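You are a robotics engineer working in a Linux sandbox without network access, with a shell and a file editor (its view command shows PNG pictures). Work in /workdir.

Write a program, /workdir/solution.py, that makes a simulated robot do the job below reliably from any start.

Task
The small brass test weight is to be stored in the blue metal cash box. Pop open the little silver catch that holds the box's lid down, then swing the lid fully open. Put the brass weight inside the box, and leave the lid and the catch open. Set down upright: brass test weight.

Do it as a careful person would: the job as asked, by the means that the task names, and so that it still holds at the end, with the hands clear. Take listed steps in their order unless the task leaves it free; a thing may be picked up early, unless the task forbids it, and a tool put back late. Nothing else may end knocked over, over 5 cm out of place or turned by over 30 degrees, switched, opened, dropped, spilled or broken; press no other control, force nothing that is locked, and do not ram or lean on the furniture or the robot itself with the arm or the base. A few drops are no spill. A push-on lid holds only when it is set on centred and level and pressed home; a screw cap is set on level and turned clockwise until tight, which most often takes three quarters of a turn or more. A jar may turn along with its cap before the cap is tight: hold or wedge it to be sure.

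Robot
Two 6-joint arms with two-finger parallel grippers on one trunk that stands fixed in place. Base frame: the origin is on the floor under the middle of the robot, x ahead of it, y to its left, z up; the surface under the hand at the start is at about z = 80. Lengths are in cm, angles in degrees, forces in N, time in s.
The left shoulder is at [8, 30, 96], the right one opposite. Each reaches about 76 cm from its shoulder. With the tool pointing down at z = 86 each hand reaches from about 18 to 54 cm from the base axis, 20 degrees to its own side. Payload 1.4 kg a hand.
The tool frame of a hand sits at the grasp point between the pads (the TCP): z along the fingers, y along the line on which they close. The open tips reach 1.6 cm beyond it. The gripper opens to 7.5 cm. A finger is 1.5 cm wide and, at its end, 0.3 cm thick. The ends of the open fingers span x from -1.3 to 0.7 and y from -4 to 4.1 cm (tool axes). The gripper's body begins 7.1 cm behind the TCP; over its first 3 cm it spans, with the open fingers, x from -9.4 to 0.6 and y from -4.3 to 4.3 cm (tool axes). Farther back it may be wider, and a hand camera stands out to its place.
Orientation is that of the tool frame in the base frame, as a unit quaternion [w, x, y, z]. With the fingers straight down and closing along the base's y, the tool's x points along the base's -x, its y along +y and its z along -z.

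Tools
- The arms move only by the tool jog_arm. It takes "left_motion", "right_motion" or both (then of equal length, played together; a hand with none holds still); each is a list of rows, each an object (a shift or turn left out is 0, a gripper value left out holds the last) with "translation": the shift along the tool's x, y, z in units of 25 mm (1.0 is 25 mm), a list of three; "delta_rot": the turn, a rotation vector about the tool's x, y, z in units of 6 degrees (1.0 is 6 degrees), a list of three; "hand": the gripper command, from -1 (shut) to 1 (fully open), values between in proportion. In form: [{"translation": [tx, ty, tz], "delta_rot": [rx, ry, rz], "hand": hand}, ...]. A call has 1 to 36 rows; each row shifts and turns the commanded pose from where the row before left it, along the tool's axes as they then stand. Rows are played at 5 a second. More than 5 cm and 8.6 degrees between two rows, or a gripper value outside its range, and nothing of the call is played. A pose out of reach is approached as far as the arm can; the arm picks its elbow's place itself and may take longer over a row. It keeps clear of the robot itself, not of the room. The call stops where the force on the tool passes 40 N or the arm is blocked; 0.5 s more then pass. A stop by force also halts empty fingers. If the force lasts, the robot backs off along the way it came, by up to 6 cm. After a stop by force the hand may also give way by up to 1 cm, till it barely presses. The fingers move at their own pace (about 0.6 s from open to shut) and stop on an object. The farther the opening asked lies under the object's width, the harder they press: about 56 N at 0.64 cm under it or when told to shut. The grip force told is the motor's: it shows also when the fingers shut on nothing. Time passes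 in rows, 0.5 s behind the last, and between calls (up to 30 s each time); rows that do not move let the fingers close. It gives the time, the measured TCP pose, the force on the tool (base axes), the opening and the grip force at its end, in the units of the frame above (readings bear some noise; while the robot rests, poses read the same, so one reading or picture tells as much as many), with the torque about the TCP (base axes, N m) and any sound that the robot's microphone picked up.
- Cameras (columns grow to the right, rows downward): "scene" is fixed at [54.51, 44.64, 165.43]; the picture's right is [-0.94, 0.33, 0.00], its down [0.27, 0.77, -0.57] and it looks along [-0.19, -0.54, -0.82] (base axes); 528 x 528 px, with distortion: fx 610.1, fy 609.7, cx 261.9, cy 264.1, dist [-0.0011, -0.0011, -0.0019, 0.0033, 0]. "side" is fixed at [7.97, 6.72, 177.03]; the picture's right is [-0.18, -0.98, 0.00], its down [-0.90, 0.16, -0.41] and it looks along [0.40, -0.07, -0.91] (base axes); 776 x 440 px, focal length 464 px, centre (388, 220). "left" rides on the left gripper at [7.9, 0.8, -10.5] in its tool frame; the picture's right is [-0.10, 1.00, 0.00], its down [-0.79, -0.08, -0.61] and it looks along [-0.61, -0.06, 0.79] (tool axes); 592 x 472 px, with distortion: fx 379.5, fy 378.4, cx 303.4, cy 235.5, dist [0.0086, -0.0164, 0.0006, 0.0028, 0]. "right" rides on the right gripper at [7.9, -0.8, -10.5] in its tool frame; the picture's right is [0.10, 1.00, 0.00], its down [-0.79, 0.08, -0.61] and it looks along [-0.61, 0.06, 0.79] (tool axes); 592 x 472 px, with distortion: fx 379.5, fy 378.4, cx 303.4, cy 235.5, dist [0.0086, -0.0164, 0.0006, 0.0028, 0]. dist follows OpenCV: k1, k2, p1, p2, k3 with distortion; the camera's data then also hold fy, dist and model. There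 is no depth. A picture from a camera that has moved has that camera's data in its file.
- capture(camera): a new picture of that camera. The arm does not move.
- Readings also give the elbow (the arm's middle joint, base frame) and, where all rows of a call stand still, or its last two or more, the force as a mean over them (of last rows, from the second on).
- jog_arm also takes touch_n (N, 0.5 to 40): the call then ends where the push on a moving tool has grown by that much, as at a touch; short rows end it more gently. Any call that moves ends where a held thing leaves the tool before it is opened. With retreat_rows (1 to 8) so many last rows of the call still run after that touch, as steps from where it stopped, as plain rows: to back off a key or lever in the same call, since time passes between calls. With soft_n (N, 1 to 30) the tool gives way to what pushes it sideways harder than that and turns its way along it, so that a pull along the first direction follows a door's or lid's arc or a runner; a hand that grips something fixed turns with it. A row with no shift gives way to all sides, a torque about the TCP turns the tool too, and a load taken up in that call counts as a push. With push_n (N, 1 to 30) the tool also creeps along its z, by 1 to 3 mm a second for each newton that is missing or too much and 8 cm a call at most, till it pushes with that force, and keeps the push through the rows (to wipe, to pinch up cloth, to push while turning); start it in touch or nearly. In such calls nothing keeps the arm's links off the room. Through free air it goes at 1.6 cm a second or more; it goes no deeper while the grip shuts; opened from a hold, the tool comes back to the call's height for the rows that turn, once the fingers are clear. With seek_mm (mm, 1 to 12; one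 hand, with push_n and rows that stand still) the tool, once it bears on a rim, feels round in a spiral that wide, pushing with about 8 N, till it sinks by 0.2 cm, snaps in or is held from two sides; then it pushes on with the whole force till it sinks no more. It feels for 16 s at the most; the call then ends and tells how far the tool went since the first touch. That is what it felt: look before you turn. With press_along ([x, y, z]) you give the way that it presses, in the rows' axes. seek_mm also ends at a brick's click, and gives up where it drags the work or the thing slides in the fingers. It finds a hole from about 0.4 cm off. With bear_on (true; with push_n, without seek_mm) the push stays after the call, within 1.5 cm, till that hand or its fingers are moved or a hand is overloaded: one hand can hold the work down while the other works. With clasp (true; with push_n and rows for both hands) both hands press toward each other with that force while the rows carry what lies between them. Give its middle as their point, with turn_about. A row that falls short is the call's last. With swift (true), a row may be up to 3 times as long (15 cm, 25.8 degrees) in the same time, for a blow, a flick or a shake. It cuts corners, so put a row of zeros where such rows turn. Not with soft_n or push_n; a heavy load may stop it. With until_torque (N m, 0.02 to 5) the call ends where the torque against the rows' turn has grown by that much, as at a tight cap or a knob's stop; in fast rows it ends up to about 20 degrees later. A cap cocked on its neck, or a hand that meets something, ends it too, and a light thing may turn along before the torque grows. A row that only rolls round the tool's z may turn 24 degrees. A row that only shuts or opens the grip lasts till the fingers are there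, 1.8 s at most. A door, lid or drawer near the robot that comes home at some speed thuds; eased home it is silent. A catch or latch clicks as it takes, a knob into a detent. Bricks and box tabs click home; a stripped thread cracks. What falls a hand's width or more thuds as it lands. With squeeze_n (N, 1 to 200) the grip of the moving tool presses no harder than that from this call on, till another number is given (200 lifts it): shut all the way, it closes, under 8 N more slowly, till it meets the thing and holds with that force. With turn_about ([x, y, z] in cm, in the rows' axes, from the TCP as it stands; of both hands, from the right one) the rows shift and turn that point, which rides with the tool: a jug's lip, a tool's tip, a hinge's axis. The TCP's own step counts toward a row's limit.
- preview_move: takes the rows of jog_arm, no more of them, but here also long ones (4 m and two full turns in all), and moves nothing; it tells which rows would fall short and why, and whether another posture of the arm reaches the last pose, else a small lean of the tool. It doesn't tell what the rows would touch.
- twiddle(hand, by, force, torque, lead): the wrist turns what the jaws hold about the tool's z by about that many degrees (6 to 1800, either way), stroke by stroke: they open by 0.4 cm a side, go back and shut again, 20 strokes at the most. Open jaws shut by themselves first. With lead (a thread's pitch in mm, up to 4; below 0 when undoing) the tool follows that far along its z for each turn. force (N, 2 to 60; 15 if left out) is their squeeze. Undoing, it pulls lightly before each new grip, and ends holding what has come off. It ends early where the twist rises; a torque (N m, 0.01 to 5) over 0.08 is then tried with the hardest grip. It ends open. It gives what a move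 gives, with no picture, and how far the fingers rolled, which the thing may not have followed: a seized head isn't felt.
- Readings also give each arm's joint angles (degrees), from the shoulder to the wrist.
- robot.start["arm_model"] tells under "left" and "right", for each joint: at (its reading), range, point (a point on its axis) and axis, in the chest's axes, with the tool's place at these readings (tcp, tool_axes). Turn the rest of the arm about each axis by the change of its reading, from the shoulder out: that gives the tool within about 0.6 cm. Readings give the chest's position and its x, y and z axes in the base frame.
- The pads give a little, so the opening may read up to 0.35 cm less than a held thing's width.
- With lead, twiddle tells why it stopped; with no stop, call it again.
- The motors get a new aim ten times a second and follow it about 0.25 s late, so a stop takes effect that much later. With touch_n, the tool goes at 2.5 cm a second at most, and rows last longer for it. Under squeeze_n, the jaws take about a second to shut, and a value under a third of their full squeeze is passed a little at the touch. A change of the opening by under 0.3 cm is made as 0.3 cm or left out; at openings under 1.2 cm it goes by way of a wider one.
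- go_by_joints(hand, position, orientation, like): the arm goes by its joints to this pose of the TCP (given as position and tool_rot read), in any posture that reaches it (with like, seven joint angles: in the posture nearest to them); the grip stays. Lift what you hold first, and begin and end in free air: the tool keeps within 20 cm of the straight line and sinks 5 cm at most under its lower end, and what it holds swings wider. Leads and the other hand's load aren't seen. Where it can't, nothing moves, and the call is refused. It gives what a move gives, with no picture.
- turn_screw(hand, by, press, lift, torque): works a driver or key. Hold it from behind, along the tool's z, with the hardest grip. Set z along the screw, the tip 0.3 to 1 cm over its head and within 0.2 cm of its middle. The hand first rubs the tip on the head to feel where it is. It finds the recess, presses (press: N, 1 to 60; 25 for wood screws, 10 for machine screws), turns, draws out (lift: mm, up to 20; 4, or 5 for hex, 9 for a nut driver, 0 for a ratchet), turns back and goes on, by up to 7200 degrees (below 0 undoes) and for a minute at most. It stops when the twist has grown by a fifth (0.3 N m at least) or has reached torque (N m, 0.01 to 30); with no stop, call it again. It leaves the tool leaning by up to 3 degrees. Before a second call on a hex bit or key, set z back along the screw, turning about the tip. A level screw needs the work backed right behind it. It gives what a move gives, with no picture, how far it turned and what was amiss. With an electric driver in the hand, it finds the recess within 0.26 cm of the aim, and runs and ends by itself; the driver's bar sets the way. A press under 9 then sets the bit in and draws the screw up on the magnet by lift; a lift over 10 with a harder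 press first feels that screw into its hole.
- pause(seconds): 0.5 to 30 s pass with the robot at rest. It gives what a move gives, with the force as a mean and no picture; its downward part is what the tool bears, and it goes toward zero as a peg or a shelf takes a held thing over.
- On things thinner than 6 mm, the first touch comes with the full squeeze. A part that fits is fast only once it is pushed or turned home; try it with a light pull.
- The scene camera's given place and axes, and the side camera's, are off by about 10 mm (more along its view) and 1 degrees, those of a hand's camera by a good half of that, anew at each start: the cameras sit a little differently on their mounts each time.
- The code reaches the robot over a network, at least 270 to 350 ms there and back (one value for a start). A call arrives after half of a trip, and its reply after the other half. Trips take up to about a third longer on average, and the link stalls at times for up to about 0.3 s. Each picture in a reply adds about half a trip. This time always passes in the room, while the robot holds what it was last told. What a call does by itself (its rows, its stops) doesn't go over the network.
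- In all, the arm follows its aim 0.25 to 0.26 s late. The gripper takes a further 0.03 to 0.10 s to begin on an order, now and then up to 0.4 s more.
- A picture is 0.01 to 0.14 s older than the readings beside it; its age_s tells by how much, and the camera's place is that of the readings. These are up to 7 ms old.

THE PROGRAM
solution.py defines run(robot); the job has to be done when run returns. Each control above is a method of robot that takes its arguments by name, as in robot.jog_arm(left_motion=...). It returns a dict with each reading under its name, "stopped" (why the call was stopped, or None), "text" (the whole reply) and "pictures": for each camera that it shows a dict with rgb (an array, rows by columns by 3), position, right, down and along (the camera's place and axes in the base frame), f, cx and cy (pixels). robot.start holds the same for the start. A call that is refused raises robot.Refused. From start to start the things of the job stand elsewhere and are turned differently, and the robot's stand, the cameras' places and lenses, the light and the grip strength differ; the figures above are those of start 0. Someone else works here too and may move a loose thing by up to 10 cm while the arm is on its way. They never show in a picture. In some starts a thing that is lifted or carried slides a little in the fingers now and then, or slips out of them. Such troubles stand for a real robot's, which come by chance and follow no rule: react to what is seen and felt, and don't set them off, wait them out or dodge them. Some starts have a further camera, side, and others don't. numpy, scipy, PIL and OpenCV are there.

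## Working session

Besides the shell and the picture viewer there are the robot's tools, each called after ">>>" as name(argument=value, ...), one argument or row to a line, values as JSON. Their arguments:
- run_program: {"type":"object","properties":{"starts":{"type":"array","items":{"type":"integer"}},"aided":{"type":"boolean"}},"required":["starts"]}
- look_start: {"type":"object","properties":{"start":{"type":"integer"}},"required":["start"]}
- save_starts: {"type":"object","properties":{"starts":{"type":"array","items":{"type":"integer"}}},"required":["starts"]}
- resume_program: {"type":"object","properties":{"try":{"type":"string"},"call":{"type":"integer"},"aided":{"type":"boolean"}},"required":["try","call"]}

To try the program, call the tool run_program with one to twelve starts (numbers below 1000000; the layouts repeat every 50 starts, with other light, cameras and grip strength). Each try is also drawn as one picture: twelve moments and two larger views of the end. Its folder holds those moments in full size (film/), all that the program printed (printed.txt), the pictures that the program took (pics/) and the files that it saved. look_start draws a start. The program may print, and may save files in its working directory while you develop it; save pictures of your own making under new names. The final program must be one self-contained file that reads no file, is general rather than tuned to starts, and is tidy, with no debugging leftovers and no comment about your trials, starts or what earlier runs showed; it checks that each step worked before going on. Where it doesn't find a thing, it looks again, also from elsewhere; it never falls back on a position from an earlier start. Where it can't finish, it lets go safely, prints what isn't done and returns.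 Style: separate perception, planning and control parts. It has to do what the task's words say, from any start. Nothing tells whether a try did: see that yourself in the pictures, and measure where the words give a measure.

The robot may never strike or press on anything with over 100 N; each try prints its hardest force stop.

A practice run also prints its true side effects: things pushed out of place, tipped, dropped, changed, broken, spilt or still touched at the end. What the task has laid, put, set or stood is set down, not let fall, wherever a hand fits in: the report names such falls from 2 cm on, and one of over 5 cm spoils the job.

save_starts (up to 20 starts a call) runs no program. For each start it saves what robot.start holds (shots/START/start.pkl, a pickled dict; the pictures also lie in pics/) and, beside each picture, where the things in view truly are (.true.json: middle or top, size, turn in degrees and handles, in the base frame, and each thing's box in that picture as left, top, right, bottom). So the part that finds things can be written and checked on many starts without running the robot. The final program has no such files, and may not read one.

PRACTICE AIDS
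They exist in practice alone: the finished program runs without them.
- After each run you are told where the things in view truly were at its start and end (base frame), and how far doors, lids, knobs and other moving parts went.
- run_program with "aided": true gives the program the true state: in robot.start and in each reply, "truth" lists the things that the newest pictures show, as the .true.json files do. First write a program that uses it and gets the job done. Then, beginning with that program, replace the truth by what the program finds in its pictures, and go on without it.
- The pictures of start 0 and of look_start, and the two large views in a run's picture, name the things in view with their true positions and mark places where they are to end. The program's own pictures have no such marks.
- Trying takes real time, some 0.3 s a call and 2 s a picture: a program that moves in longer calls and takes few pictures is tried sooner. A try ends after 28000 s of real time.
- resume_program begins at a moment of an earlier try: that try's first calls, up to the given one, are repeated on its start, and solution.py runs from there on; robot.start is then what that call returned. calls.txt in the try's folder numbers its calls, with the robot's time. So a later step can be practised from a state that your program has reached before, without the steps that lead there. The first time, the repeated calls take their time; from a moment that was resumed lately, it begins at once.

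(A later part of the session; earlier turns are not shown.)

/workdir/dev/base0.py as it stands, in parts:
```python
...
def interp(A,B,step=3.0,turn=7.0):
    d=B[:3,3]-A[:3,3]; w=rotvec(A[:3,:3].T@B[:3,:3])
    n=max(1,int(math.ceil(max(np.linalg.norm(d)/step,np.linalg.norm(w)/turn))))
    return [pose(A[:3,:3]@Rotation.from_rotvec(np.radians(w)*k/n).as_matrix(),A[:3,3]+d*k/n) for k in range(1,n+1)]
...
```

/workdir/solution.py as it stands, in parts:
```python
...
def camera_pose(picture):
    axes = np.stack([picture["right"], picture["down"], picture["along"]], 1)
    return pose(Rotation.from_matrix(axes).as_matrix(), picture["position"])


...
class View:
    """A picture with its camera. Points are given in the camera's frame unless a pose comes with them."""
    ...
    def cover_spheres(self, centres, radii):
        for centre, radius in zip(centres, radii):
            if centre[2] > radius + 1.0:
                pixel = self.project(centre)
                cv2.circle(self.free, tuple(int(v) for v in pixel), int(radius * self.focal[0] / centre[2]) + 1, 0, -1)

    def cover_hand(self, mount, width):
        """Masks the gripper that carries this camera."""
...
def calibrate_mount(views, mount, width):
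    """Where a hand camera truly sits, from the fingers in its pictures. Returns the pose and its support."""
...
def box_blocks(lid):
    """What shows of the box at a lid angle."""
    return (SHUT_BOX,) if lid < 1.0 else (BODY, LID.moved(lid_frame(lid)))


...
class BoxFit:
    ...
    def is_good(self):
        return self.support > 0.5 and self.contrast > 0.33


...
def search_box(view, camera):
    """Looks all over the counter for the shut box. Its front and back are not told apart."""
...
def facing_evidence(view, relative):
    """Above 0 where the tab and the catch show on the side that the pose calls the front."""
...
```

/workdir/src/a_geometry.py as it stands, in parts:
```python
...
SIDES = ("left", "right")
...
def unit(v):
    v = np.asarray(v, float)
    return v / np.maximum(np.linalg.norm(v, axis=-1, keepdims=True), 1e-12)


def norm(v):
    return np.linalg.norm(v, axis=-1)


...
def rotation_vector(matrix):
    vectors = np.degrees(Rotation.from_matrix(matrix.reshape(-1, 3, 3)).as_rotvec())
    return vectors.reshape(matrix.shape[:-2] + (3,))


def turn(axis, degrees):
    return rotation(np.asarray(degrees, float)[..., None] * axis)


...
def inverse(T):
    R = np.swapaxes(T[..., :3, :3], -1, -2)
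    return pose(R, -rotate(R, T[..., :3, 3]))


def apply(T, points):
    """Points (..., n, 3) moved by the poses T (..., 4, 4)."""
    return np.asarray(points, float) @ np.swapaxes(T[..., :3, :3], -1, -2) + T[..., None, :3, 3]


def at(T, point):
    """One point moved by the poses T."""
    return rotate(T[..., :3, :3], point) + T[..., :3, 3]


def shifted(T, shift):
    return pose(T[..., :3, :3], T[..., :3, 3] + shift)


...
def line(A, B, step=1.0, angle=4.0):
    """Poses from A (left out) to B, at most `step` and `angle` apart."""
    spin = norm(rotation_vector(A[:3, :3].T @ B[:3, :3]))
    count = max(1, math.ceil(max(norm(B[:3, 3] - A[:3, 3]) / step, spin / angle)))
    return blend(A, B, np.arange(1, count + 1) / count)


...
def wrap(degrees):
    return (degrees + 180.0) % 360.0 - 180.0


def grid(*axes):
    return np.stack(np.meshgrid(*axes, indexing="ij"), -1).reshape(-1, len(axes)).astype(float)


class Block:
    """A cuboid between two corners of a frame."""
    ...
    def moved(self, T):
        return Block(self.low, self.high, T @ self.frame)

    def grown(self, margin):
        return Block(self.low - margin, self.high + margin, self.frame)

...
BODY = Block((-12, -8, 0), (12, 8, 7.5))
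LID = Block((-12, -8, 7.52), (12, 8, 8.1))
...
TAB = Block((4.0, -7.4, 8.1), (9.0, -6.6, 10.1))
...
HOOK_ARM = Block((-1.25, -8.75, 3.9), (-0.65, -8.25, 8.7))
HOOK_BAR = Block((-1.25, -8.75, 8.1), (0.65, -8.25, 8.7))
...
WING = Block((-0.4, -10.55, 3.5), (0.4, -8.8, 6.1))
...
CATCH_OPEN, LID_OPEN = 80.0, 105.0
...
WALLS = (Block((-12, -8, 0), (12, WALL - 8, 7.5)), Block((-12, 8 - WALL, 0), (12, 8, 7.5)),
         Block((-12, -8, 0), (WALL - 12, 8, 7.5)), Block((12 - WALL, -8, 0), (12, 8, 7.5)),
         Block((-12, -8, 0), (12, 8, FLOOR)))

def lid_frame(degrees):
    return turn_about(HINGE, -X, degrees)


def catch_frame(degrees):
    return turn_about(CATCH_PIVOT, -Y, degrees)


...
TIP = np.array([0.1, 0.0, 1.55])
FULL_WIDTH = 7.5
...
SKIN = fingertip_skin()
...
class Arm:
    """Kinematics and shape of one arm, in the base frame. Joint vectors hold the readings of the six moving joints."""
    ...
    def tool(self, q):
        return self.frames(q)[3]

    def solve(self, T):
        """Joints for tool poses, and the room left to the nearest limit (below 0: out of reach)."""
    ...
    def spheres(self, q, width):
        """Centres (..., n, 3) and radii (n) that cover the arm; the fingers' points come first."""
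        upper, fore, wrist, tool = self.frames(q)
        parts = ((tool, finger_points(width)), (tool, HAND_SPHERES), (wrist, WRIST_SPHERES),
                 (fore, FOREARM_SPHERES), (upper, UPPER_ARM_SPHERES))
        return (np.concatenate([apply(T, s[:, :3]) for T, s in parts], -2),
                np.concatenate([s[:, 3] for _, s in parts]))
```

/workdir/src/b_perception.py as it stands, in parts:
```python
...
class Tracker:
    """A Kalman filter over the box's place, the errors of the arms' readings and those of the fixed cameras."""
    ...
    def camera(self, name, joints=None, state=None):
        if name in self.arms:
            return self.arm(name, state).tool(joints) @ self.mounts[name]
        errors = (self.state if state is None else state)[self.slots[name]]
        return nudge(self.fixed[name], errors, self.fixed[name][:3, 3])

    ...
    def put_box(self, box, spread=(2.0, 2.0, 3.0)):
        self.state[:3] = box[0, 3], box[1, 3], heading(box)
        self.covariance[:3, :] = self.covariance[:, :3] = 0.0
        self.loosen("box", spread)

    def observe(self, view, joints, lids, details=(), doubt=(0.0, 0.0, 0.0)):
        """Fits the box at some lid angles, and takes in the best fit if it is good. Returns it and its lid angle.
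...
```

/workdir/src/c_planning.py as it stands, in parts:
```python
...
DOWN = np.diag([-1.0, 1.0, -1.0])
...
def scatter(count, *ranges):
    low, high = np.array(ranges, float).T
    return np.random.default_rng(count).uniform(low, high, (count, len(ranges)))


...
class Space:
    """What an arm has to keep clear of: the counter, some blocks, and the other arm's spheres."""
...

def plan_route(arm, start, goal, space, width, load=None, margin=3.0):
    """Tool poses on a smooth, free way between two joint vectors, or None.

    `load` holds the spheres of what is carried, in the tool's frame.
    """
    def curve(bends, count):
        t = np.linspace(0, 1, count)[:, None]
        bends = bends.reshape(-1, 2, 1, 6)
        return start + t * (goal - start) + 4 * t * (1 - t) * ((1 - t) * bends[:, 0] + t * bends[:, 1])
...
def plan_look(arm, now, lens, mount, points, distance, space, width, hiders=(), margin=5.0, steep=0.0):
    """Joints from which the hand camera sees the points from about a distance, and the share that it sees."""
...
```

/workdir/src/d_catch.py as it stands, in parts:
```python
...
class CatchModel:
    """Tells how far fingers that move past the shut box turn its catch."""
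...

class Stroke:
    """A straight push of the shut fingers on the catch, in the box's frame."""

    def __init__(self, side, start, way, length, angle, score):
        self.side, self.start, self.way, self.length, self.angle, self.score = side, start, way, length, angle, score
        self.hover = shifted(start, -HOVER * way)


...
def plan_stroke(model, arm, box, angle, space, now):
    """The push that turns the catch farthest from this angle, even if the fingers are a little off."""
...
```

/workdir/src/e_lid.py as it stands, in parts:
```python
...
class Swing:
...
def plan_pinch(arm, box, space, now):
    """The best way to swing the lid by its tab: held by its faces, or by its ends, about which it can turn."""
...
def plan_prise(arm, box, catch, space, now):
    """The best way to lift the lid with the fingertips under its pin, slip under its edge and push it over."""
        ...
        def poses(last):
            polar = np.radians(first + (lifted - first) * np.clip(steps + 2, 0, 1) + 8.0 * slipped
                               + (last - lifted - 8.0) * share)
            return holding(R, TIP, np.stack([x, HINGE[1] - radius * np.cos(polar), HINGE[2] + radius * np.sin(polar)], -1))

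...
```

```bash
cd /workdir; cat > src/g_control.py <<'E'


# ======================================================================================
# Control
# ======================================================================================

class Failed(Exception):
    """A step did not work."""


class Hand:
    """Moves one arm. Poses are true ones, as far as the tracker knows the errors of the readings."""

    # How far friction makes each joint trail its command.
    SLACK = np.array([0.22, 0.5, 0.4, 0.35, 0.45, 0.3])

    def __init__(self, robot, side, tracker):
        self.robot, self.side, self.tracker, self.nominal = robot, side, tracker, tracker.arms[side]
        self.read(robot.start)
        self.aim, self.sag, self.opening = self.joints.copy(), np.zeros(6), FULL_WIDTH

    def read(self, reply):
        w, x, y, z = reply[self.side + "_tool_rot"]
        self.reading = pose(Rotation.from_quat([x, y, z, w]).as_matrix(), reply[self.side + "_position"])
        self.joints, self.width = self.nominal.solve(self.reading)[0], reply[self.side + "_width"]

    @property
    def arm(self):
        return self.tracker.arm(self.side)

    @property
    def pose(self):
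        return self.arm.tool(self.joints)

    def play(self, joints, opening=None, **options):
        """Commands the joint vectors, one a row. Raises Failed where the robot stops the move."""
        limits = self.nominal.limits + (0.3, -0.3)
        limits[2, 0] = self.nominal.straight + 4.0
        self.opening = self.opening if opening is None else opening
        rows, last = [], self.nominal.tool(self.aim)
        for q in np.clip(joints, limits[:, 0], limits[:, 1]):
            for T in line(last, self.nominal.tool(q), 4.8, 8.3):
                step, last = inverse(last) @ T, T
                rows.append({"translation": (step[:3, 3] / 2.5).tolist(), "hand": 2 * self.opening / FULL_WIDTH - 1,
                             "delta_rot": (rotation_vector(step[:3, :3]) / 6).tolist()})
            self.aim = q
        for first in range(0, len(rows), 36):
            reply = self.robot.jog_arm(**{self.side + "_motion": rows[first:first + 36]}, **options)
            self.read(reply)
            if reply["stopped"]:
                self.aim = self.joints + self.sag
                raise Failed(f"the {self.side} arm was stopped: {reply['stopped']}")

    def follow(self, poses, pace=3.5, **options):
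        """Goes along closely spaced poses, at most `pace` a row, gently at both ends."""
        path = np.r_[[self.joints], self.arm.solve(np.asarray(poses))[0]]
        tools = self.nominal.tool(path)
        steps = inverse(tools[:-1]) @ tools[1:]
        effort = np.maximum(norm(steps[:, :3, 3]) / pace, norm(rotation_vector(steps[:, :3, :3])) / min(7.5, 3 * pace))
        effort = np.r_[0.0, np.cumsum(effort + 1e-6)]
        time = np.linspace(0, 1, math.ceil(1.35 * effort[-1]) + 1)
        marks = effort[-1] * (time - 0.3 * np.sin(2 * np.pi * time) / (2 * np.pi))
        path = np.stack([np.interp(marks, effort, joint) for joint in path.T], -1)
        lead, aims = np.clip(self.aim - self.joints - self.sag, -self.SLACK, self.SLACK), []
        for before, q in zip(path, path[1:]):
            lead = np.clip(lead + 3 * (q - before), -self.SLACK, self.SLACK)
            aims.append(q + lead + self.sag)
        self.play(aims, **options)

    def move(self, target, pace=1.5, **options):
        self.follow(line(self.pose, target, 0.5), pace, **options)

    def aim_for(self, goal):
        """The command that brings the joints from rest to a goal near by."""
        error, lead = goal - self.joints, self.aim - self.joints - self.sag
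        way = np.sign(error) * (np.abs(error) > 0.15)
        lead = np.where((way != 0) & (way * lead < 0.6 * self.SLACK), 0.6 * way * self.SLACK, lead)
        return goal + np.clip(lead, -3.5 * self.SLACK, 3.5 * self.SLACK) + self.sag

    def miss(self, target):
        return at(target, TIP) - at(self.pose, TIP)

    def settle(self, target, tolerance=0.13, tries=5):
        """Works the fingertips onto a pose near by. Returns how far off they stay."""
        for _ in range(tries):
            if norm(self.miss(target)) < tolerance:
                break
            self.play([self.aim_for(self.arm.solve(target)[0])])
        return norm(self.miss(target))

    def push(self, start, way, length, give, step=0.45):
        """Goes along a line step by step, till its end or till the hand trails by `give`. Returns the poses passed."""
        passed, side_step, travel = [self.pose], np.zeros(3), 0.0
        lead = np.clip(self.aim - self.joints - self.sag, -self.SLACK, self.SLACK)
        before = self.joints
        while True:
            gone = -self.miss(start) @ way
            if gone > length - 0.08 or travel - gone > give:
                return np.array(passed)
            side_step = np.clip(side_step + 0.5 * (self.miss(start) + gone * way), -0.5, 0.5)
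            travel += np.clip(length - gone, 0.25, step)
            q = self.arm.solve(shifted(start, travel * way + side_step))[0]
            lead, before = np.clip(lead + 3 * (q - before), -self.SLACK, self.SLACK), q
            self.play([q + lead + self.sag])
            passed.append(self.pose)

    def grip(self, opening, **options):
        self.play([self.aim] * 2, opening, **options)


class Job:
    """The steps of the job, and what is known of the things."""

    def __init__(self, robot):
        self.robot, pictures = robot, robot.start["pictures"]
        self.tracker = Tracker({side: Arm(robot.start, side) for side in SIDES},
                               {name: camera_pose(picture) for name, picture in pictures.items() if name not in SIDES})
        self.hands = {side: Hand(robot, side, self.tracker) for side in SIDES}
        self.catch_model = CatchModel()
        self.catch, self.lid, self.weight, self.depth = 0.0, 0.0, None, None
        self.lenses, self.parked = {}, {}

    @property
    def box(self):
        return self.tracker.box()

    # ---- Moving about ----

    def space(self, side, lid=True):
        """The obstacles for one arm, with or without the lid."""
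        blocks = (BODY,) if self.lid < 1 or not lid else WALLS
        blocks += tuple(block.moved(catch_frame(self.catch)) for block in (HOOK_ARM, HOOK_BAR, WING))
        if lid:
            blocks += tuple(block.moved(lid_frame(self.lid)) for block in (LID, TAB))
        blocks = [block.moved(self.box) for block in blocks]
        if self.weight is not None:
            blocks.append(WEIGHT.moved(self.weight))
        other = self.hands[SIDES[side == "left"]]
        centres, radii = other.arm.spheres(other.joints, FULL_WIDTH)
        keep = (radii > 0) | (np.arange(len(radii)) % 6 == 0)
        return Space(blocks + shop_blocks(self.depth, self.box), (centres[keep], radii[keep] + 2.0))

    def travel(self, hand, goal, pace=3.5, load=None):
        """Takes an arm to a joint vector on a free way."""
        for margin in (3.5, 2.0):
            route = plan_route(hand.arm, hand.joints, goal, self.space(hand.side), hand.width, load, margin)
            if route is not None:
                return hand.follow(route, pace)
        raise Failed(f"no free way for the {hand.side} arm")

    def park(self, hand):
        if norm(hand.joints - self.parked[hand.side]) > 6:
            self.travel(hand, self.parked[hand.side])

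    def use(self, side):
        """The hand of that side, with the other one out of its way."""
        self.park(self.hands[SIDES[side == "left"]])
        return self.hands[side]

    # ---- Looking ----

    def view(self, name):
        """A new picture, with the robot masked out."""
        view = View(self.robot.capture(camera=name)["pictures"][name], name)
        own = self.hands.get(name)
        back = inverse(self.tracker.camera(name, own and own.joints))
        for hand in self.hands.values():
            if hand is own:
                view.cover_hand(self.tracker.mounts[name], hand.width)
            else:
                centres, radii = hand.arm.spheres(hand.joints, hand.width)
                view.cover_spheres(apply(back, centres), radii + 1.0)
        return view

    def get_ready(self):
        """Lifts both hands out of the way and finds where their cameras sit."""
        for side, hand in self.hands.items():
            views = [View(self.robot.start["pictures"][side], side)]
            mount = inverse(hand.reading) @ views[0].frame
            outward = np.sign(hand.pose[1, 3])
            raised = shifted(hand.pose, 9.0 * Z)
            rest = pose(turn(Z, 25.0 * outward) @ turn(Y, -15.0) @ DOWN, (29.0, 42.0 * outward, 103.0))
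            for target in (raised, rest):
                hand.move(target, 3.5)
                views.append(View(self.robot.capture(camera=side)["pictures"][side], side))
            self.tracker.mounts[side] = calibrate_mount(views, mount, hand.width)[0]
            self.lenses[side], self.parked[side] = views[-1], hand.joints

    def lens(self, hand):
        lens = self.lenses[hand.side]
        lens.free[:] = 1
        lens.cover_hand(self.tracker.mounts[hand.side], hand.width)
        return lens

    def find_box(self):
        """Looks for the box anywhere with the fixed cameras."""
        views = [self.view(name) for name in self.tracker.fixed]
        found = [search_box(view, self.tracker.camera(view.name), self.lid) for view in views]
        box, fit = max(found, key=lambda pair: pair[1].quality)
        if not fit.is_good():
            raise Failed("the box was not found")
        self.tracker.put_box(box)
        fits = [(view, self.tracker.observe(view, None, (self.lid,))[0]) for view in views]
        if self.lid < 1 and sum(facing_evidence(view, fit.relative) for view, fit in fits if fit.is_good()) < 0:
            self.tracker.state[2] += 180.0

    def see_box(self, hand, lids=None, doubt=(0.1, 0.1, 0.3)):
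        """Looks at the box from where the hand is. Returns the picture and the fit."""
        view = self.view(hand.side)
        details = (TAB,) + ((HOOK_BAR, WING) if self.catch == 0 else ()) if self.lid == 0 and not lids else ()
        for spread in (doubt, (1.5, 1.5, 4.0), (5.0, 5.0, 12.0)):
            fit, lid = self.tracker.observe(view, hand.joints, lids or (self.lid,), details, spread)
            if fit.is_good():
                self.lid = lid
                break
        return view, fit

    def look_at(self, hand, points, distance, near=None, margin=4.0, steep=0.5):
        """Takes a hand to where its camera sees some points."""
        hiders = [block.moved(self.box).grown(-0.2) for block in box_blocks(self.lid)]
        goal, seen, _ = plan_look(hand.arm, hand.joints if near is None else near, self.lens(hand),
                                  self.tracker.mounts[hand.side], points, distance, self.space(hand.side), hand.width,
                                  hiders, margin, steep)
        if goal is None:
            raise Failed(f"the {hand.side} hand has no place to look from")
        self.travel(hand, goal)

    def survey_box(self, hand, near=None, lids=None):
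        corners = np.r_[grid((-12, 0, 12), (-8, 8), (8.1,)), [(0, -9, 8.5), (0, -9, 8.5), (0, -10, 6)]]
        self.look_at(hand, apply(self.box, corners), 28.0, near)
        view, fit = self.see_box(hand, lids)
        if not fit.is_good():
            raise Failed("the box is not where it was")
        return view, fit

    def approach(self, hand, hover, lift):
        """Takes a hand to a pose in the box's frame by way of one `lift` away from it, looking at the box from both."""
        box = self.box
        self.travel(hand, hand.arm.solve(box @ shifted(hover, lift))[0])
        self.see_box(hand)
        if norm(apply(self.box, BODY.corners()) - apply(box, BODY.corners())).max() > 1.5:
            raise Failed("the box has moved")
        hand.move(self.box @ hover)
        return self.see_box(hand)

    # ---- The catch ----

    def best_stroke(self, sides):
        strokes = [plan_stroke(self.catch_model, self.hands[side].arm, self.box, self.catch, self.space(side),
                               self.hands[side].joints) for side in sides]
        return max(strokes, key=lambda stroke: stroke.score)

    def push_catch(self, hand, stroke, give):
        lift = stand_off(hand.arm, self.box, stroke.hover, self.space(hand.side), 0.0)
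        self.approach(hand, stroke.hover, lift)
        start, way = self.box @ stroke.start, self.box[:3, :3] @ stroke.way
        hand.move(start, 0.7)
        hand.settle(start)
        passed = inverse(self.box) @ hand.push(start, way, stroke.length + 0.15, give)
        self.catch = self.catch_model.follow(self.catch, passed)
        hand.move(self.box @ stroke.hover, 1.0)
        self.see_box(hand, doubt=(0.4, 0.4, 1.0))
        hand.move(self.box @ shifted(stroke.hover, lift))
        self.see_box(hand)

    def open_catch(self):
        stroke = self.best_stroke(SIDES)
        hand = self.use(stroke.side)
        self.survey_box(hand, hand.arm.solve(self.box @ stroke.hover)[0])
        hand.grip(0.0, squeeze_n=15)
        for attempt in range(4):
            stroke = self.best_stroke([hand.side])
            self.push_catch(hand, stroke, 1.2)
            if self.catch > 76:
                break

    # ---- The lid ----

    def swings(self, sides):
        found = []
        for side in sides:
            hand, space = self.hands[side], self.space(side, lid=False)
            found += [plan_pinch(hand.arm, self.box, space, hand.joints),
                      plan_prise(hand.arm, self.box, self.catch, space, hand.joints)]
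        return sorted((swing for swing in found if swing), key=lambda swing: -swing.score)

    def swing_lid(self, hand, swing):
        hand.grip(swing.opening, squeeze_n=12)
        lift = stand_off(hand.arm, self.box, swing.hover, self.space(hand.side), swing.opening)
        self.approach(hand, swing.hover, lift)
        box = self.box
        hand.settle(box @ swing.hover, 0.2, 3)
        if swing.opening:
            hand.move(box @ swing.path[0], 0.8)
            hand.settle(box @ swing.path[0], 0.2)
            hand.grip(0.0, squeeze_n=12)
            if abs(hand.width - swing.held) > 0.45:
                raise Failed("the tab was missed")
        else:
            way = (box @ swing.path[0] - box @ swing.hover)[:3, 3]
            hand.push(box @ swing.hover, unit(way), norm(way), 0.5)
            for part in (swing.path[:7], swing.path[7:13]):
                hand.follow(box @ part, 0.5)
                hand.settle(box @ part[-1], 0.25, 2)
        first = 0 if swing.opening else 13
        for part in np.array_split(swing.path[first:], 5):
            hand.follow(box @ part, 1.2)
        hand.settle(box @ swing.path[-1], 0.3, 2)
        hand.grip(swing.opening)
        self.lid = LID_OPEN
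        hand.move(box @ swing.leave)

    def open_lid(self):
        swing = self.swings(SIDES)[0]
        hand = self.use(swing.side)
        if hand.side not in self.tracker.last_joints:
            self.survey_box(hand, hand.arm.solve(self.box @ swing.hover)[0])
            swing = self.swings([hand.side])[0]
        self.swing_lid(hand, swing)
        self.survey_box(hand, lids=(0.0, LID_OPEN))
E
python3 - <<'E'
s=open('/workdir/src/d_catch.py').read()
s=s.replace('''

class Stroke:''','''
    def follow(self, angle, poses):
        """The catch's angle after the tool has gone through some poses."""
        for T in np.concatenate([line(A, B, 0.15) for A, B in zip(poses, poses[1:])]):
            cells = np.clip((apply(T, SKIN) - self.LOW) / self.CELL, 0, self.SHAPE - 1).astype(int)
            blocked = self.blocked[np.ravel_multi_index(cells.T, self.SHAPE)]
            blocked = np.bitwise_or.reduce(blocked[blocked != (1 << len(self.ANGLES)) - 1])
            index = round(angle / self.ANGLES[1])
            free = [k for k in range(index, len(self.ANGLES)) if not blocked >> k & 1] + [len(self.ANGLES) - 1]
            if free[0] - index <= self.LONGEST_JUMP:
                angle = self.ANGLES[free[0]]
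        return angle


class Stroke:''')
open('/workdir/src/d_catch.py','w').write(s)
s=open('/workdir/src/c_planning.py').read()
s=s.replace('''def plan_route(''','''def shop_blocks(depth, box):
    """Where the shop's own things stand: tall ones along the back of the counter, low ones nearer on the left."""
    back = max(depth + 16.5, apply(box, BODY.corners())[:, 0].max() + 5.0)
    return [Block((back, -150, 70), (200, 150, 200)), Block((depth + 6.0, box[1, 3] + 15.0, 70), (200, 150, 89))]


def stand_off(arm, box, hover, space, width, distance=4.5):
    """The shift, in the box's frame, that takes a pose farthest into the open."""
    shifts = distance * unit(scatter(200, (-1, 1), (-1, 1), (-0.2, 1)))
    q, room = arm.solve(box @ shifted(hover, shifts[:, None] * np.array([[0.15], [0.4], [0.7], [1.0]])))
    gaps = np.minimum(*space.gaps(arm, q, width))
    return shifts[(gaps[:, -1] + 3 * np.minimum(gaps.min(-1), 1.0) + np.minimum(room.min(-1), 3.0)).argmax()]


def plan_route(''')
open('/workdir/src/c_planning.py','w').write(s)
s=open('/workdir/src/a_geometry.py').read()
s=s.replace('''

def lid_frame(''','''WEIGHT = Block((-1.95, -1.95, 0), (1.95, 1.95, 6.1))


def lid_frame(''',1)
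open('/workdir/src/a_geometry.py','w').write(s)
E
cat > dev/wrap.py <<'E'

import pickle, time as _time, traceback
np.set_printoptions(suppress=True,precision=2,linewidth=200)
DEV={'truth':{},'views':[],'t':0}
def _things(r):
    t=r.get('truth')
    if t is None: return {}
    return {k['name']:k for k in (t['things'] if isinstance(t,dict) else t)}
class Spy:
    def __init__(s,robot): s.r=robot;s.start=robot.start;s.Refused=robot.Refused;DEV['truth'].update(_things(robot.start));s.n=0
    def __getattr__(s,name):
        def call(**kw):
            r=getattr(s.r,name)(**kw);s.n+=1;DEV['n']=s.n;DEV['truth'].update(_things(r));DEV['t']=r.get('time',DEV['t'])
            for l in r['text'].split('\n'):
                if 'heard' in l: print('   ',l)
            return r
        return call
def tbox():
    T=DEV['truth']
    y=np.array(T['float box lid']['pivot'][:2])-T['float box catch']['pivot'][:2]
    return pose(turn(Z,math.degrees(math.atan2(y[1],y[0]))-90),[*T['float box']['centre'][:2],80])
def tstate():
    T=DEV['truth']
    if not T: return ''
    g=lambda n,k:T.get(n,{}).get(k)
    return f"T[c{g('float box catch','now')} l{g('float box lid','now')} b{g('float box','centre')} {g('float box','yaw')}/{g('float box','tilt')} w{g('brass test weight','centre')}/{g('brass test weight','tilt')}]"
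def trace(cls,name,fn):
    old=getattr(cls,name)
    def new(self,*a,**k):
        r=old(self,*a,**k)
        m=fn(self,r,*a,**k)
        if m: print(f"#{DEV.get('n')} {DEV['t']:.0f}s {name}",m)
        return r
    setattr(cls,name,new)
def tip_in_box(h): return at(inverse(h.tracker.box())@h.pose,TIP)
if VERBOSE>1:
    trace(Hand,'play',lambda s,r,*a,**k:f"{s.side[0]} tip{tip_in_box(s)} lag{s.tracker.box()[:3,:3].T@(s.pose-s.arm.tool(s.aim))[:3,3]} w{s.width} {tstate()}")
def _see(s,r,hand,*a,**k):
    view,fit=r
    DEV['views'].append(dict(n=DEV['n'],pic=dict(rgb=view.rgb,f=view.focal[0],fy=view.focal[1],cx=view.centre[0],cy=view.centre[1],dist=view.distortion,right=view.frame[:3,0],down=view.frame[:3,1],along=view.frame[:3,2],position=view.frame[:3,3]),free=np.packbits(view.free),name=view.name,rel=fit.relative,good=fit.is_good(),truth=copy.deepcopy(DEV['truth']),lid=s.lid,catch=s.catch))
    return f"sup{fit.support:.2f} con{fit.contrast:.2f} ch{fit.change} sd{np.sqrt(np.diag(fit.covariance))[:3]} box{s.tracker.state[:3]} lid{s.lid}"
trace(Job,'see_box',_see)
trace(Job,'best_stroke',lambda s,p,*a:f"{p.side} {p.score:.1f} {p.angle.round()} tip{at(p.start,TIP)} way{p.way} len{p.length:.1f} z{p.start[:3,2]} x{p.start[:3,0]}")
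trace(Job,'push_catch',lambda s,r,*a:f"catch {s.catch:.0f} {tstate()}")
trace(Job,'swings',lambda s,r,*a:' '.join(f"{p.side[0]} w{p.held} {p.score:.1f};" for p in r))
trace(Job,'swing_lid',lambda s,r,*a:tstate())
trace(Job,'find_box',lambda s,r,*a:f"{s.tracker.state[:3]} {tstate()}")
E
cat > dev/x2.py <<'E'
def run(robot):
    robot=Spy(robot);job=Job(robot)
    try:
        job.get_ready();job.find_box()
        w=DEV['truth']['brass test weight']['centre'];job.weight=pose(p=(w[0],w[1],80));job.depth=max(w[0],job.box[0,3])
        job.open_catch();job.open_lid()
    except Exception: traceback.print_exc(file=__import__('sys').stdout)
    print(tstate())
    pickle.dump(DEV['views'],open('views.pkl','wb'))
E
cat > mk.sh <<'E'
#!/bin/bash
# usage: mk.sh verbose devfile
cd /workdir; (cat src/*.py; echo "VERBOSE=$1"; cat dev/wrap.py $2) > solution.py; python3 -c "import solution"
E
chmod +x mk.sh; ./mk.sh 2 dev/x2.py
```

```text
(no output)
```

>>> run_program(
  starts=[3],
  aided=true,
)

```text
start 3: the program ran to its end; ended at 194 s after 107 calls; force stops 0; side effects: none; picture: runs/008_start3/film.png
truly, at the start (base frame, cm): float box catch middle [37.0, -4.3, 85.5], turned to 0.0 degrees (shut 0.0, open 80.0); float box lid middle [45.8, -3.8, 87.9], turned to -0.0 degrees (shut 0.0, open 105.0); brass test weight middle [55.2, 31.6, 83.0], turned -143.0 degrees; float box middle [46.0, -3.6, 83.7], turned -84.0 degrees; print key middle [71.5, 38.0, 85.8], slid to -0.0 (shut 0.0, open 0.4); scale power switch middle [73.8, 30.8, 85.8], turned to -9.0 degrees (shut 9.0, open -9.0); onion key middle [71.5, 44.4, 85.8], slid to -0.0 (shut 0.0, open 0.4); label printer middle [74.6, 22.1, 83.6], turned -90.0 degrees; lime key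 middle [71.5, 49.0, 85.8], slid to -0.0 (shut 0.0, open 0.4); tare key middle [75.9, 39.0, 85.8], slid to -0.0 (shut 0.0, open 0.4); chilli key middle [75.9, 44.4, 85.8], slid to -0.0 (shut 0.0, open 0.4); avocado key middle [71.5, 53.6, 85.8], slid to -0.0 (shut 0.0, open 0.4); label roll lid middle [79.5, 22.1, 87.6], turned to -0.0 degrees (shut 0.0, open 105.0); cucumber key middle [75.9, 49.0, 85.8], slid to -0.0 (shut 0.0, open 0.4); tomato key middle [75.9, 53.6, 85.8], slid to -0.0 (shut 0.0, open 0.4)
truly, at the end (base frame, cm): float box catch middle [38.8, -3.9, 85.4], turned to 5.6 degrees (shut 0.0, open 80.0); float box lid middle [47.6, -3.5, 87.9], turned to -0.0 degrees (shut 0.0, open 105.0); brass test weight middle [55.2, 31.6, 83.0], turned -143.0 degrees; float box middle [47.8, -3.3, 83.7], turned -84.0 degrees; label printer middle [74.6, 22.1, 83.6], turned -90.0 degrees; scale power switch middle [73.8, 30.8, 85.8], turned to -9.0 degrees (shut 9.0, open -9.0)
truly, parts that move: float box catch turns from 0 (shut) to 80 (open) degrees: 0 at the start, 0 to 5.6 on the way, 5.6 at the end; float box lid turns from 0 (shut) to 105 (open) degrees: -0 at the start, -0 to -0 on the way, -0 at the end; print key slides from 0 (shut) to 4 (open) mm: -0 at the start, -0 to -0 on the way, -0 at the end; scale power switch turns from 9 (shut) to -9 (open) degrees: -9 at the start, -9 to -9 on the way, -9 at the end; onion key slides from 0 (shut) to 4 (open) mm: -0 at the start, -0 to -0 on the way, -0 at the end; lime key slides from 0 (shut) to 4 (open) mm: -0 at the start, -0 to -0 on the way, -0 at the end; tare key slides from 0 (shut) to 4 (open) mm: -0 at the start, -0 to -0 on the way, -0 at the end; chilli key slides from 0 (shut) to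 4 (open) mm: -0 at the start, -0 to -0 on the way, -0 at the end
.19 -11.2    6.11] lag[ 0.11 -0.09 -0.55] w0.0 T[c5.5 l-0.0 b[46.0, -3.6, 83.7] -84.0/0 w[55.2, 31.6, 83.0]/0]
#91 165s play l tip[ -0.05 -10.77   6.04] lag[ 0.14 -0.14 -0.55] w0.0 T[c5.5 l-0.0 b[46.0, -3.6, 83.7] -84.0/0 w[55.2, 31.6, 83.0]/0]
#92 166s play l tip[ -0.06 -10.59   6.09] lag[ 0.17 -0.43 -0.66] w0.0 T[c5.5 l-0.0 b[46.1, -3.6, 83.7] -84.0/0 w[55.2, 31.6, 83.0]/0]
#93 167s play l tip[ -0.03 -10.42   6.13] lag[ 0.24 -0.71 -0.72] w0.0 T[c5.5 l-0.0 b[46.2, -3.6, 83.7] -84.0/0 w[55.2, 31.6, 83.0]/0]
#94 171s play l tip[-0.19 -8.19  9.66] lag[-0.06 -0.19 -0.76] w0.0 T[c5.6 l-0.0 b[47.8, -3.3, 83.7] -84.0/0 w[55.2, 31.6, 83.0]/0]
#95 174s play l tip[-0.14 -4.58 10.84] lag[ 0.11 -0.02 -0.45] w0.0 T[c5.6 l-0.0 b[47.8, -3.3, 83.7] -84.0/0 w[55.2, 31.6, 83.0]/0]
#96 176s play l tip[-0.23 -4.73 11.18] lag[ 0.   -0.06 -0.43] w0.0 T[c5.6 l-0.0 b[47.8, -3.3, 83.7] -84.0/0 w[55.2, 31.6, 83.0]/0]
#97 177s play l tip[-0.15 -3.02 14.47] lag[ 0.11 -0.02 -0.41] w0.0 T[c5.6 l-0.0 b[47.8, -3.3, 83.7] -84.0/0 w[55.2, 31.6, 83.0]/0]
#98 179s play l tip[-0.31 -0.63 17.05] lag[-0.01 -0.17 -0.81] w0.0 T[c5.6 l-0.0 b[47.8, -3.3, 83.7] -84.0/0 w[55.2, 31.6, 83.0]/0]
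#99 182s play l tip[ 0.11  2.91 19.93] lag[ 0.2  -0.03 -0.37] w0.0 T[c5.6 l-0.0 b[47.8, -3.3, 83.7] -84.0/0 w[55.2, 31.6, 83.0]/0]
#100 184s play l tip[-0.05  6.56 21.12] lag[ 0.02 -0.19  0.5 ] w0.0 T[c5.6 l-0.0 b[47.8, -3.3, 83.7] -84.0/0 w[55.2, 31.6, 83.0]/0]
#101 186s play l tip[-0.11 10.38 21.  ] lag[ 0.01 -0.29  0.5 ] w0.0 T[c5.6 l-0.0 b[47.8, -3.3, 83.7] -84.0/0 w[55.2, 31.6, 83.0]/0]
#102 187s play l tip[-0.05 10.53 20.94] lag[ 0.18 -0.13  0.82] w0.0 T[c5.6 l-0.0 b[47.8, -3.3, 83.7] -84.0/0 w[55.2, 31.6, 83.0]/0]
#103 188s play l tip[-0.26 10.38 20.5 ] lag[ 0.3  -0.06  0.67] w0.0 T[c5.6 l-0.0 b[47.8, -3.3, 83.7] -84.0/0 w[55.2, 31.6, 83.0]/0]
#104 189s play l tip[-0.26 10.38 20.48] lag[ 0.3  -0.06  0.65] w0.0 T[c5.6 l-0.0 b[47.8, -3.3, 83.7] -84.0/0 w[55.2, 31.6, 83.0]/0]
#105 191s play l tip[ 0.18  6.81 20.8 ] lag[ 0.31  0.17 -0.49] w0.0 T[c5.6 l-0.0 b[47.8, -3.3, 83.7] -84.0/0 w[55.2, 31.6, 83.0]/0]
#105 191s swing_lid T[c5.6 l-0.0 b[47.8, -3.3, 83.7] -84.0/0 w[55.2, 31.6, 83.0]/0]
#106 194s play l tip[-13.74  -5.46  18.11] lag[ 0.17 -0.17  0.13] w0.0 T[c5.6 l-0.0 b[47.8, -3.3, 83.7] -84.0/0 w[55.2, 31.6, 83.0]/0]
#107 194s see_box sup0.82 con0.51 ch[ 0.5  -1.97  0.22  0.59  0.2   0.07] sd[0.05 0.03 0.04] box[ 47.89  -3.03 276.35] lid0.0
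T[c5.6 l-0.0 b[47.8, -3.3, 83.7] -84.0/0 w[55.2, 31.6, 83.0]/0]
```

```bash
cd /workdir; cut -c1-150 runs/008_start3/printed.txt | sed 's/ b\[46.0, -3.6, 83.7\].*//' | head -110
```

```text
#1 2s play l tip[39.65 30.07 15.98] lag[-0.07  0.02 -0.26] w7.5 T[c0.0 l-0.0
#3 5s play l tip[29.31 42.05 21.72] lag[ 0.07 -0.05  0.21] w7.5 T[c0.0 l-0.0
#5 8s play r tip[ 39.53 -29.59  15.71] lag[-0.16  0.13 -0.46] w7.5 T[c0.0 l-0.0
#7 11s play r tip[ 29.52 -42.1   21.48] lag[ 0.28  0.   -0.03] w7.5 T[c0.0 l-0.0
#10 11s find_box [ 46.4   -3.39 275.6 ] T[c0.0 l-0.0
#10 11s best_stroke left 19.2 [80. 80. 75. 80. 75. 80. 80. 80. 80.] tip[ 1.57 -8.42  9.81] way[-0.83  0.02 -0.56] len6.0 z[ 0.23  0.91 -0.35] x[-0.86 
#11 30s play l tip[-1.92 -5.93 21.28] lag[-0.05  0.12  0.26] w7.5 T[c0.0 l-0.0
#12 30s see_box sup0.88 con0.62 ch[-1.36  0.9  -0.2   1.22  3.7  -1.05] sd[0.02 0.02 0.04] box[ 46.05  -3.57 275.74] lid0.0
#13 37s play l tip[-2.26 -5.35 20.87] lag[-0.06  0.14  0.04] w0.08 T[c0.0 l-0.0
#13 37s best_stroke left 19.7 [80. 80. 80. 80. 80. 77. 75. 80. 77.] tip[ 1.67 -9.12 10.07] way[-0.74  0.   -0.67] len6.0 z[ 0.66  0.07 -0.75] x[-0.61 
#14 44s play l tip[-0.89 -8.45 13.48] lag[ 0.19  0.05 -0.21] w0.08 T[c0.0 l-0.0
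#15 44s see_box sup0.59 con0.32 ch[ 3.99 -0.21  0.19  0.31 -0.31  0.99] sd[0.1  0.05 0.11] box[ 46.05  -3.57 275.74] lid0.0
#16 47s play l tip[ 2.74 -9.25 10.99] lag[-0.29 -0.25  0.  ] w0.08 T[c0.0 l-0.0
#17 47s see_box sup0.74 con0.31 ch[-1.54 -0.08  0.02 -0.81  0.37  1.19] sd[0.08 0.04 0.09] box[ 46.05  -3.57 275.74] lid0.0
#18 50s play l tip[ 1.61 -9.15  9.71] lag[ 0.   -0.05 -0.58] w0.08 T[c0.0 l-0.0
#19 51s play l tip[ 1.72 -9.16 10.13] lag[ 0.04 -0.09 -0.53] w0.08 T[c0.0 l-0.0
#20 52s play l tip[ 1.43 -8.96 10.01] lag[0.18 0.05 0.06] w0.08 T[c0.0 l-0.0
#21 53s play l tip[ 1.12 -9.26  9.33] lag[ 0.12 -0.09 -0.32] w0.08 T[c0.0 l-0.0
#22 54s play l tip[ 1.06 -9.3   9.28] lag[ 0.44 -0.2  -0.14] w0.08 T[c0.0 l-0.0
#23 55s play l tip[ 0.64 -9.36  9.05] lag[ 0.41 -0.34 -0.14] w0.08 T[c0.1 l-0.0
#24 56s play l tip[ 0.44 -9.38  8.79] lag[ 0.56 -0.47 -0.12] w0.08 T[c0.1 l-0.0
#25 58s play l tip[ 0.27 -9.35  8.79] lag[ 0.75 -0.58  0.13] w0.08 T[c0.5 l-0.0
#26 59s play l tip[ 0.25 -9.33  8.78] lag[ 1.05 -0.66  0.41] w0.08 T[c0.5 l-0.0
#27 61s play l tip[ 2.77 -9.09 11.02] lag[-0.07  0.06  0.19] w0.08 T[c0.5 l-0.0
#28 61s see_box sup0.59 con0.28 ch[-0.98 -0.06  0.12  0.13 -0.17  1.08] sd[0.09 0.05 0.11] box[ 46.05  -3.57 275.74] lid0.0
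#29 64s play l tip[-0.81 -8.26 13.39] lag[ 0.24  0.21 -0.33] w0.08 T[c0.5 l-0.0
#30 64s see_box sup0.59 con0.31 ch[ 3.09 -0.23  0.13  0.27 -0.21  1.57] sd[0.13 0.06 0.16] box[ 46.05  -3.57 275.74] lid0.0
#30 64s push_catch catch 0 T[c0.5 l-0.0
#30 64s best_stroke left 19.7 [80. 80. 77. 80. 77. 77. 72. 80. 75.] tip[ 2.06 -8.76 10.08] way[-0.8  -0.03 -0.6 ] len6.0 z[ 0.62  0.08 -0.78] x[-0.77 
#31 70s play l tip[-0.28 -7.93 13.51] lag[ 0.   -0.01  0.19] w0.08 T[c0.5 l-0.0
#32 70s see_box sup0.63 con0.29 ch[-0.66 -0.26 -0.23 -1.31  0.69  1.08] sd[0.1  0.02 0.07] box[ 46.05  -3.57 275.74] lid0.0
#33 74s play l tip[ 3.17 -8.76 11.  ] lag[-0.36 -0.16  0.13] w0.08 T[c0.5 l-0.0
#34 74s see_box sup0.63 con0.33 ch[-1.25 -0.17 -0.05 -0.64  0.11  0.97] sd[0.12 0.03 0.12] box[ 46.05  -3.57 275.74] lid0.0
#35 76s play l tip[ 2.02 -8.81  9.87] lag[ 0.02 -0.08 -0.44] w0.08 T[c0.5 l-0.0
#36 77s play l tip[ 2.05 -8.82  9.95] lag[ 0.01 -0.14 -0.56] w0.08 T[c0.5 l-0.0
#37 78s play l tip[ 2.02 -8.78  9.96] lag[-0.03 -0.15 -0.67] w0.08 T[c0.5 l-0.0
#38 79s play l tip[ 1.73 -8.74  9.72] lag[ 0.1  -0.01 -0.35] w0.08 T[c0.5 l-0.0
#39 80s play l tip[ 1.26 -8.85  9.43] lag[ 0.03 -0.09 -0.41] w0.08 T[c0.5 l-0.0
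#40 82s play l tip[ 1.09 -8.83  9.49] lag[ 0.21 -0.09 -0.11] w0.08 T[c0.5 l-0.0
#41 83s play l tip[ 1.06 -8.84  9.48] lag[ 0.5  -0.1   0.19] w0.11 T[c0.5 l-0.0
#42 84s play l tip[ 1.04 -8.82  9.47] lag[ 0.78 -0.08  0.48] w0.11 T[c0.3 l-0.0
#43 85s play l tip[ 1.04 -8.81  9.43] lag[ 1.1  -0.07  0.75] w0.11 T[c-0.0 l-0.0
#44 87s play l tip[ 3.18 -8.78 11.11] lag[-0.14 -0.02  0.38] w0.08 T[c0.0 l-0.0
#45 87s see_box sup0.63 con0.32 ch[-1.3  -0.15 -0.02 -0.55  0.1   1.08] sd[0.12 0.03 0.12] box[ 46.05  -3.57 275.74] lid0.0
#46 90s play l tip[-0.38 -8.04 13.25] lag[ 0.21  0.01 -0.38] w0.08 T[c0.0 l-0.0
#47 90s see_box sup0.63 con0.29 ch[-0.44 -0.45 -0.2  -1.56  1.09  0.72] sd[0.09 0.03 0.08] box[ 46.05  -3.57 275.74] lid0.0
#47 90s push_catch catch 0 T[c0.0 l-0.0
#47 90s best_stroke left 19.8 [80. 80. 77. 77. 77. 80. 72. 80. 77.] tip[ 1.95 -9.01 10.05] way[-0.79  0.   -0.62] len6.0 z[ 0.65  0.09 -0.75] x[-0.68 
#48 96s play l tip[-0.49 -8.37 13.39] lag[-0.17  0.1  -0.38] w0.08 T[c0.0 l-0.0
#49 96s see_box sup0.66 con0.29 ch[-0.67 -0.29 -0.35 -1.7   0.75  0.98] sd[0.1  0.03 0.1 ] box[ 46.05  -3.57 275.74] lid0.0
#50 99s play l tip[ 3.02 -9.16 10.86] lag[-0.37 -0.26 -0.03] w0.08 T[c0.0 l-0.0
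#51 99s see_box sup0.71 con0.33 ch[-0.83 -0.2  -0.22 -0.83  0.6   1.09] sd[0.09 0.04 0.1 ] box[ 45.9   -4.07 275.11] lid0.0
#52 101s play l tip[ 2.01 -9.1   9.9 ] lag[ 0.13 -0.11 -0.39] w0.08 T[c0.0 l-0.0
#53 102s play l tip[ 1.95 -8.95 10.02] lag[ 0.13 -0.05 -0.42] w0.08 T[c0.0 l-0.0
#54 103s play l tip[ 1.61 -9.14  9.57] lag[ 0.1  -0.08 -0.44] w0.08 T[c0.0 l-0.0
#55 105s play l tip[ 1.2  -9.05  9.38] lag[ 0.08 -0.09 -0.43] w0.08 T[c0.0 l-0.0
#56 106s play l tip[ 0.79 -9.04  9.18] lag[ 0.05 -0.11 -0.38] w0.08 T[c0.0 l-0.0
#57 107s play l tip[ 0.75 -9.08  9.13] lag[ 0.33 -0.15 -0.15] w0.08 T[c0.0 l-0.0
#58 108s play l tip[ 0.77 -9.03  9.1 ] lag[ 0.69 -0.13  0.09] w0.11 T[c0.0 l-0.0
#59 109s play l tip[ 0.74 -9.03  9.09] lag[ 1.01 -0.15  0.34] w0.11 T[c0.1 l-0.0
#60 111s play l tip[ 0.64 -9.04  9.07] lag[ 1.26 -0.16  0.58] w0.0 T[c1.3 l-0.0
#61 113s play l tip[ 3.12 -8.98 11.01] lag[-0.07  0.07  0.27] w0.0 T[c1.3 l-0.0
#62 113s see_box sup0.70 con0.32 ch[ 0.09 -0.01 -0.04 -0.14  0.03 -0.14] sd[0.08 0.04 0.09] box[ 45.9   -4.07 275.11] lid0.0
#63 116s play l tip[-0.31 -8.09 13.43] lag[ 0.42  0.25 -0.2 ] w0.0 T[c1.3 l-0.0
#64 116s see_box sup0.68 con0.29 ch[ 0.28 -0.22 -0.07 -0.33  0.12 -0.4 ] sd[0.1  0.04 0.09] box[ 45.9   -4.07 275.11] lid0.0
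#64 116s push_catch catch 0 T[c1.3 l-0.0
#64 116s best_stroke left 19.5 [80. 80. 72. 80. 75. 80. 77. 80. 75.] tip[ 1.91 -8.89  9.68] way[-0.85  0.01 -0.53] len6.0 z[ 0.69  0.25 -0.68] x[-0.49
#65 123s play l tip[-0.4  -8.12 12.94] lag[ 0.05  0.03 -0.33] w0.0 T[c1.3 l-0.0
#66 123s see_box sup0.79 con0.35 ch[ 0.02 -0.08 -0.14 -0.36  0.04 -0.25] sd[0.11 0.05 0.12] box[ 45.83  -4.04 275.32] lid0.0
#67 125s play l tip[ 3.08 -8.94 10.35] lag[-0.34 -0.12 -0.08] w0.0 T[c1.3 l-0.0
#68 125s see_box sup0.80 con0.36 ch[ 0.09 -0.02 -0.02 -0.19 -0.08 -0.08] sd[0.06 0.04 0.1 ] box[ 45.79  -4.   275.44] lid0.0
#69 128s play l tip[ 1.9  -9.05  9.42] lag[ 0.06 -0.17 -0.49] w0.0 T[c1.3 l-0.0
#70 129s play l tip[ 1.81 -8.86  9.55] lag[-0.14 -0.4  -0.96] w0.0 T[c1.3 l-0.0
#71 130s play l tip[ 1.89 -8.75  9.8 ] lag[-0.16 -0.27 -0.84] w0.0 T[c1.3 l-0.0
#72 131s play l tip[ 1.92 -8.78  9.78] lag[ 0.03 -0.05 -0.46] w0.0 T[c1.3 l-0.0
#73 132s play l tip[ 1.84 -8.85  9.69] lag[ 0.06  0.05 -0.34] w0.0 T[c1.3 l-0.0
#74 133s play l tip[ 1.64 -8.83  9.45] lag[ 0.17  0.07 -0.21] w0.0 T[c1.3 l-0.0
#75 134s play l tip[ 1.16 -8.91  8.95] lag[ 0.1   0.01 -0.48] w0.0 T[c1.3 l-0.0
#76 135s play l tip[ 0.83 -8.93  8.99] lag[ 0.2  -0.02 -0.31] w0.0 T[c1.6 l-0.0
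#77 137s play l tip[ 0.74 -8.87  9.06] lag[ 0.49  0.01 -0.03] w0.0 T[c1.7 l-0.0
#78 138s play l tip[ 0.66 -8.87  9.06] lag[0.75 0.   0.24] w0.0 T[c2.7 l-0.0
#79 139s play l tip[ 0.46 -8.87  9.09] lag[0.88 0.   0.55] w0.0 T[c5.0 l-0.0
#80 140s play l tip[ 0.46 -8.81  9.02] lag[1.18 0.06 0.87] w0.0 T[c5.1 l-0.0
#81 142s play l tip[ 3.22 -8.91 10.34] lag[-0.03  0.02  0.11] w0.0 T[c5.5 l-0.0
#82 142s see_box sup0.74 con0.40 ch[-0.09  0.    0.02 -0.15 -0.11 -0.04] sd[0.15 0.04 0.11] box[ 45.76  -4.09 275.56] lid0.0
#83 145s play l tip[-0.18 -8.02 13.03] lag[ 0.48  0.19 -0.02] w0.0 T[c5.5 l-0.0
#84 145s see_box sup0.80 con0.36 ch[ 0.03 -0.18  0.01 -0.19 -0.08 -0.16] sd[0.14 0.04 0.11] box[ 45.82  -4.12 275.52] lid0.0
#84 145s push_catch catch 11 T[c5.5 l-0.0
#84 145s swings l w0.0 -1.6; l w5.0 -2.8; r w0.0 -11.8; r w5.0 -34.3;
#85 153s play l tip[-0.19 -8.17 13.05] lag[ 0.47  0.19 -0.03] w0.0 T[c5.5 l-0.0
#86 159s play l tip[  2.5  -12.35   9.88] lag[-0.01  0.    0.23] w0.0 T[c5.5 l-0.0
#87 159s see_box sup0.87 con0.46 ch[ 0.77  0.12  0.25  0.78 -0.31 -1.24] sd[0.07 0.05 0.03] box[ 45.78  -3.76 276.49] lid0.0
#88 162s play l tip[ -0.07 -11.26   5.93] lag[ 0.16 -0.13 -0.41] w0.0 T[c5.5 l-0.0
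#89 162s see_box sup0.83 con0.43 ch[-0.07 -0.12 -0.03 -0.09  0.26 -0.15] sd[0.07 0.04 0.02] box[ 45.84  -3.77 276.59] lid0.0
#90 164s play l tip[ -0.19 -11.2    6.11] lag[ 0.11 -0.09 -0.55] w0.0 T[c5.5 l-0.0
#91 165s play l tip[ -0.05 -10.77   6.04] lag[ 0.14 -0.14 -0.55] w0.0 T[c5.5 l-0.0
#92 166s play l tip[ -0.06 -10.59   6.09] lag[ 0.17 -0.43 -0.66] w0.0 T[c5.5 l-0.0 b[46.1, -3.6, 83.7] -84.0/0 w[55.2, 31.6, 83.0]/0]
#93 167s play l tip[ -0.03 -10.42   6.13] lag[ 0.24 -0.71 -0.72] w0.0 T[c5.5 l-0.0 b[46.2, -3.6, 83.7] -84.0/0 w[55.2, 31.6, 83.0]/0]
#94 171s play l tip[-0.19 -8.19  9.66] lag[-0.06 -0.19 -0.76] w0.0 T[c5.6 l-0.0 b[47.8, -3.3, 83.7] -84.0/0 w[55.2, 31.6, 83.0]/0]
#95 174s play l tip[-0.14 -4.58 10.84] lag[ 0.11 -0.02 -0.45] w0.0 T[c5.6 l-0.0 b[47.8, -3.3, 83.7] -84.0/0 w[55.2, 31.6, 83.0]/0]
#96 176s play l tip[-0.23 -4.73 11.18] lag[ 0.   -0.06 -0.43] w0.0 T[c5.6 l-0.0 b[47.8, -3.3, 83.7] -84.0/0 w[55.2, 31.6, 83.0]/0]
#97 177s play l tip[-0.15 -3.02 14.47] lag[ 0.11 -0.02 -0.41] w0.0 T[c5.6 l-0.0 b[47.8, -3.3, 83.7] -84.0/0 w[55.2, 31.6, 83.0]/0]
#98 179s play l tip[-0.31 -0.63 17.05] lag[-0.01 -0.17 -0.81] w0.0 T[c5.6 l-0.0 b[47.8, -3.3, 83.7] -84.0/0 w[55.2, 31.6, 83.0]/0]
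#99 182s play l tip[ 0.11  2.91 19.93] lag[ 0.2  -0.03 -0.37] w0.0 T[c5.6 l-0.0 b[47.8, -3.3, 83.7] -84.0/0 w[55.2, 31.6, 83.0]/0]
#100 184s play l tip[-0.05  6.56 21.12] lag[ 0.02 -0.19  0.5 ] w0.0 T[c5.6 l-0.0 b[47.8, -3.3, 83.7] -84.0/0 w[55.2, 31.6, 83.0]/0]
#101 186s play l tip[-0.11 10.38 21.  ] lag[ 0.01 -0.29  0.5 ] w0.0 T[c5.6 l-0.0 b[47.8, -3.3, 83.7] -84.0/0 w[55.2, 31.6, 83.0]/0]
#102 187s play l tip[-0.05 10.53 20.94] lag[ 0.18 -0.13  0.82] w0.0 T[c5.6 l-0.0 b[47.8, -3.3, 83.7] -84.0/0 w[55.2, 31.6, 83.0]/0]
#103 188s play l tip[-0.26 10.38 20.5 ] lag[ 0.3  -0.06  0.67] w0.0 T[c5.6 l-0.0 b[47.8, -3.3, 83.7] -84.0/0 w[55.2, 31.6, 83.0]/0]
#104 189s play l tip[-0.26 10.38 20.48] lag[ 0.3  -0.06  0.65] w0.0 T[c5.6 l-0.0 b[47.8, -3.3, 83.7] -84.0/0 w[55.2, 31.6, 83.0]/0]
#105 191s play l tip[ 0.18  6.81 20.8 ] lag[ 0.31  0.17 -0.49] w0.0 T[c5.6 l-0.0 b[47.8, -3.3, 83.7] -84.0/0 w[55.2, 31.6, 83.0]/0]
```

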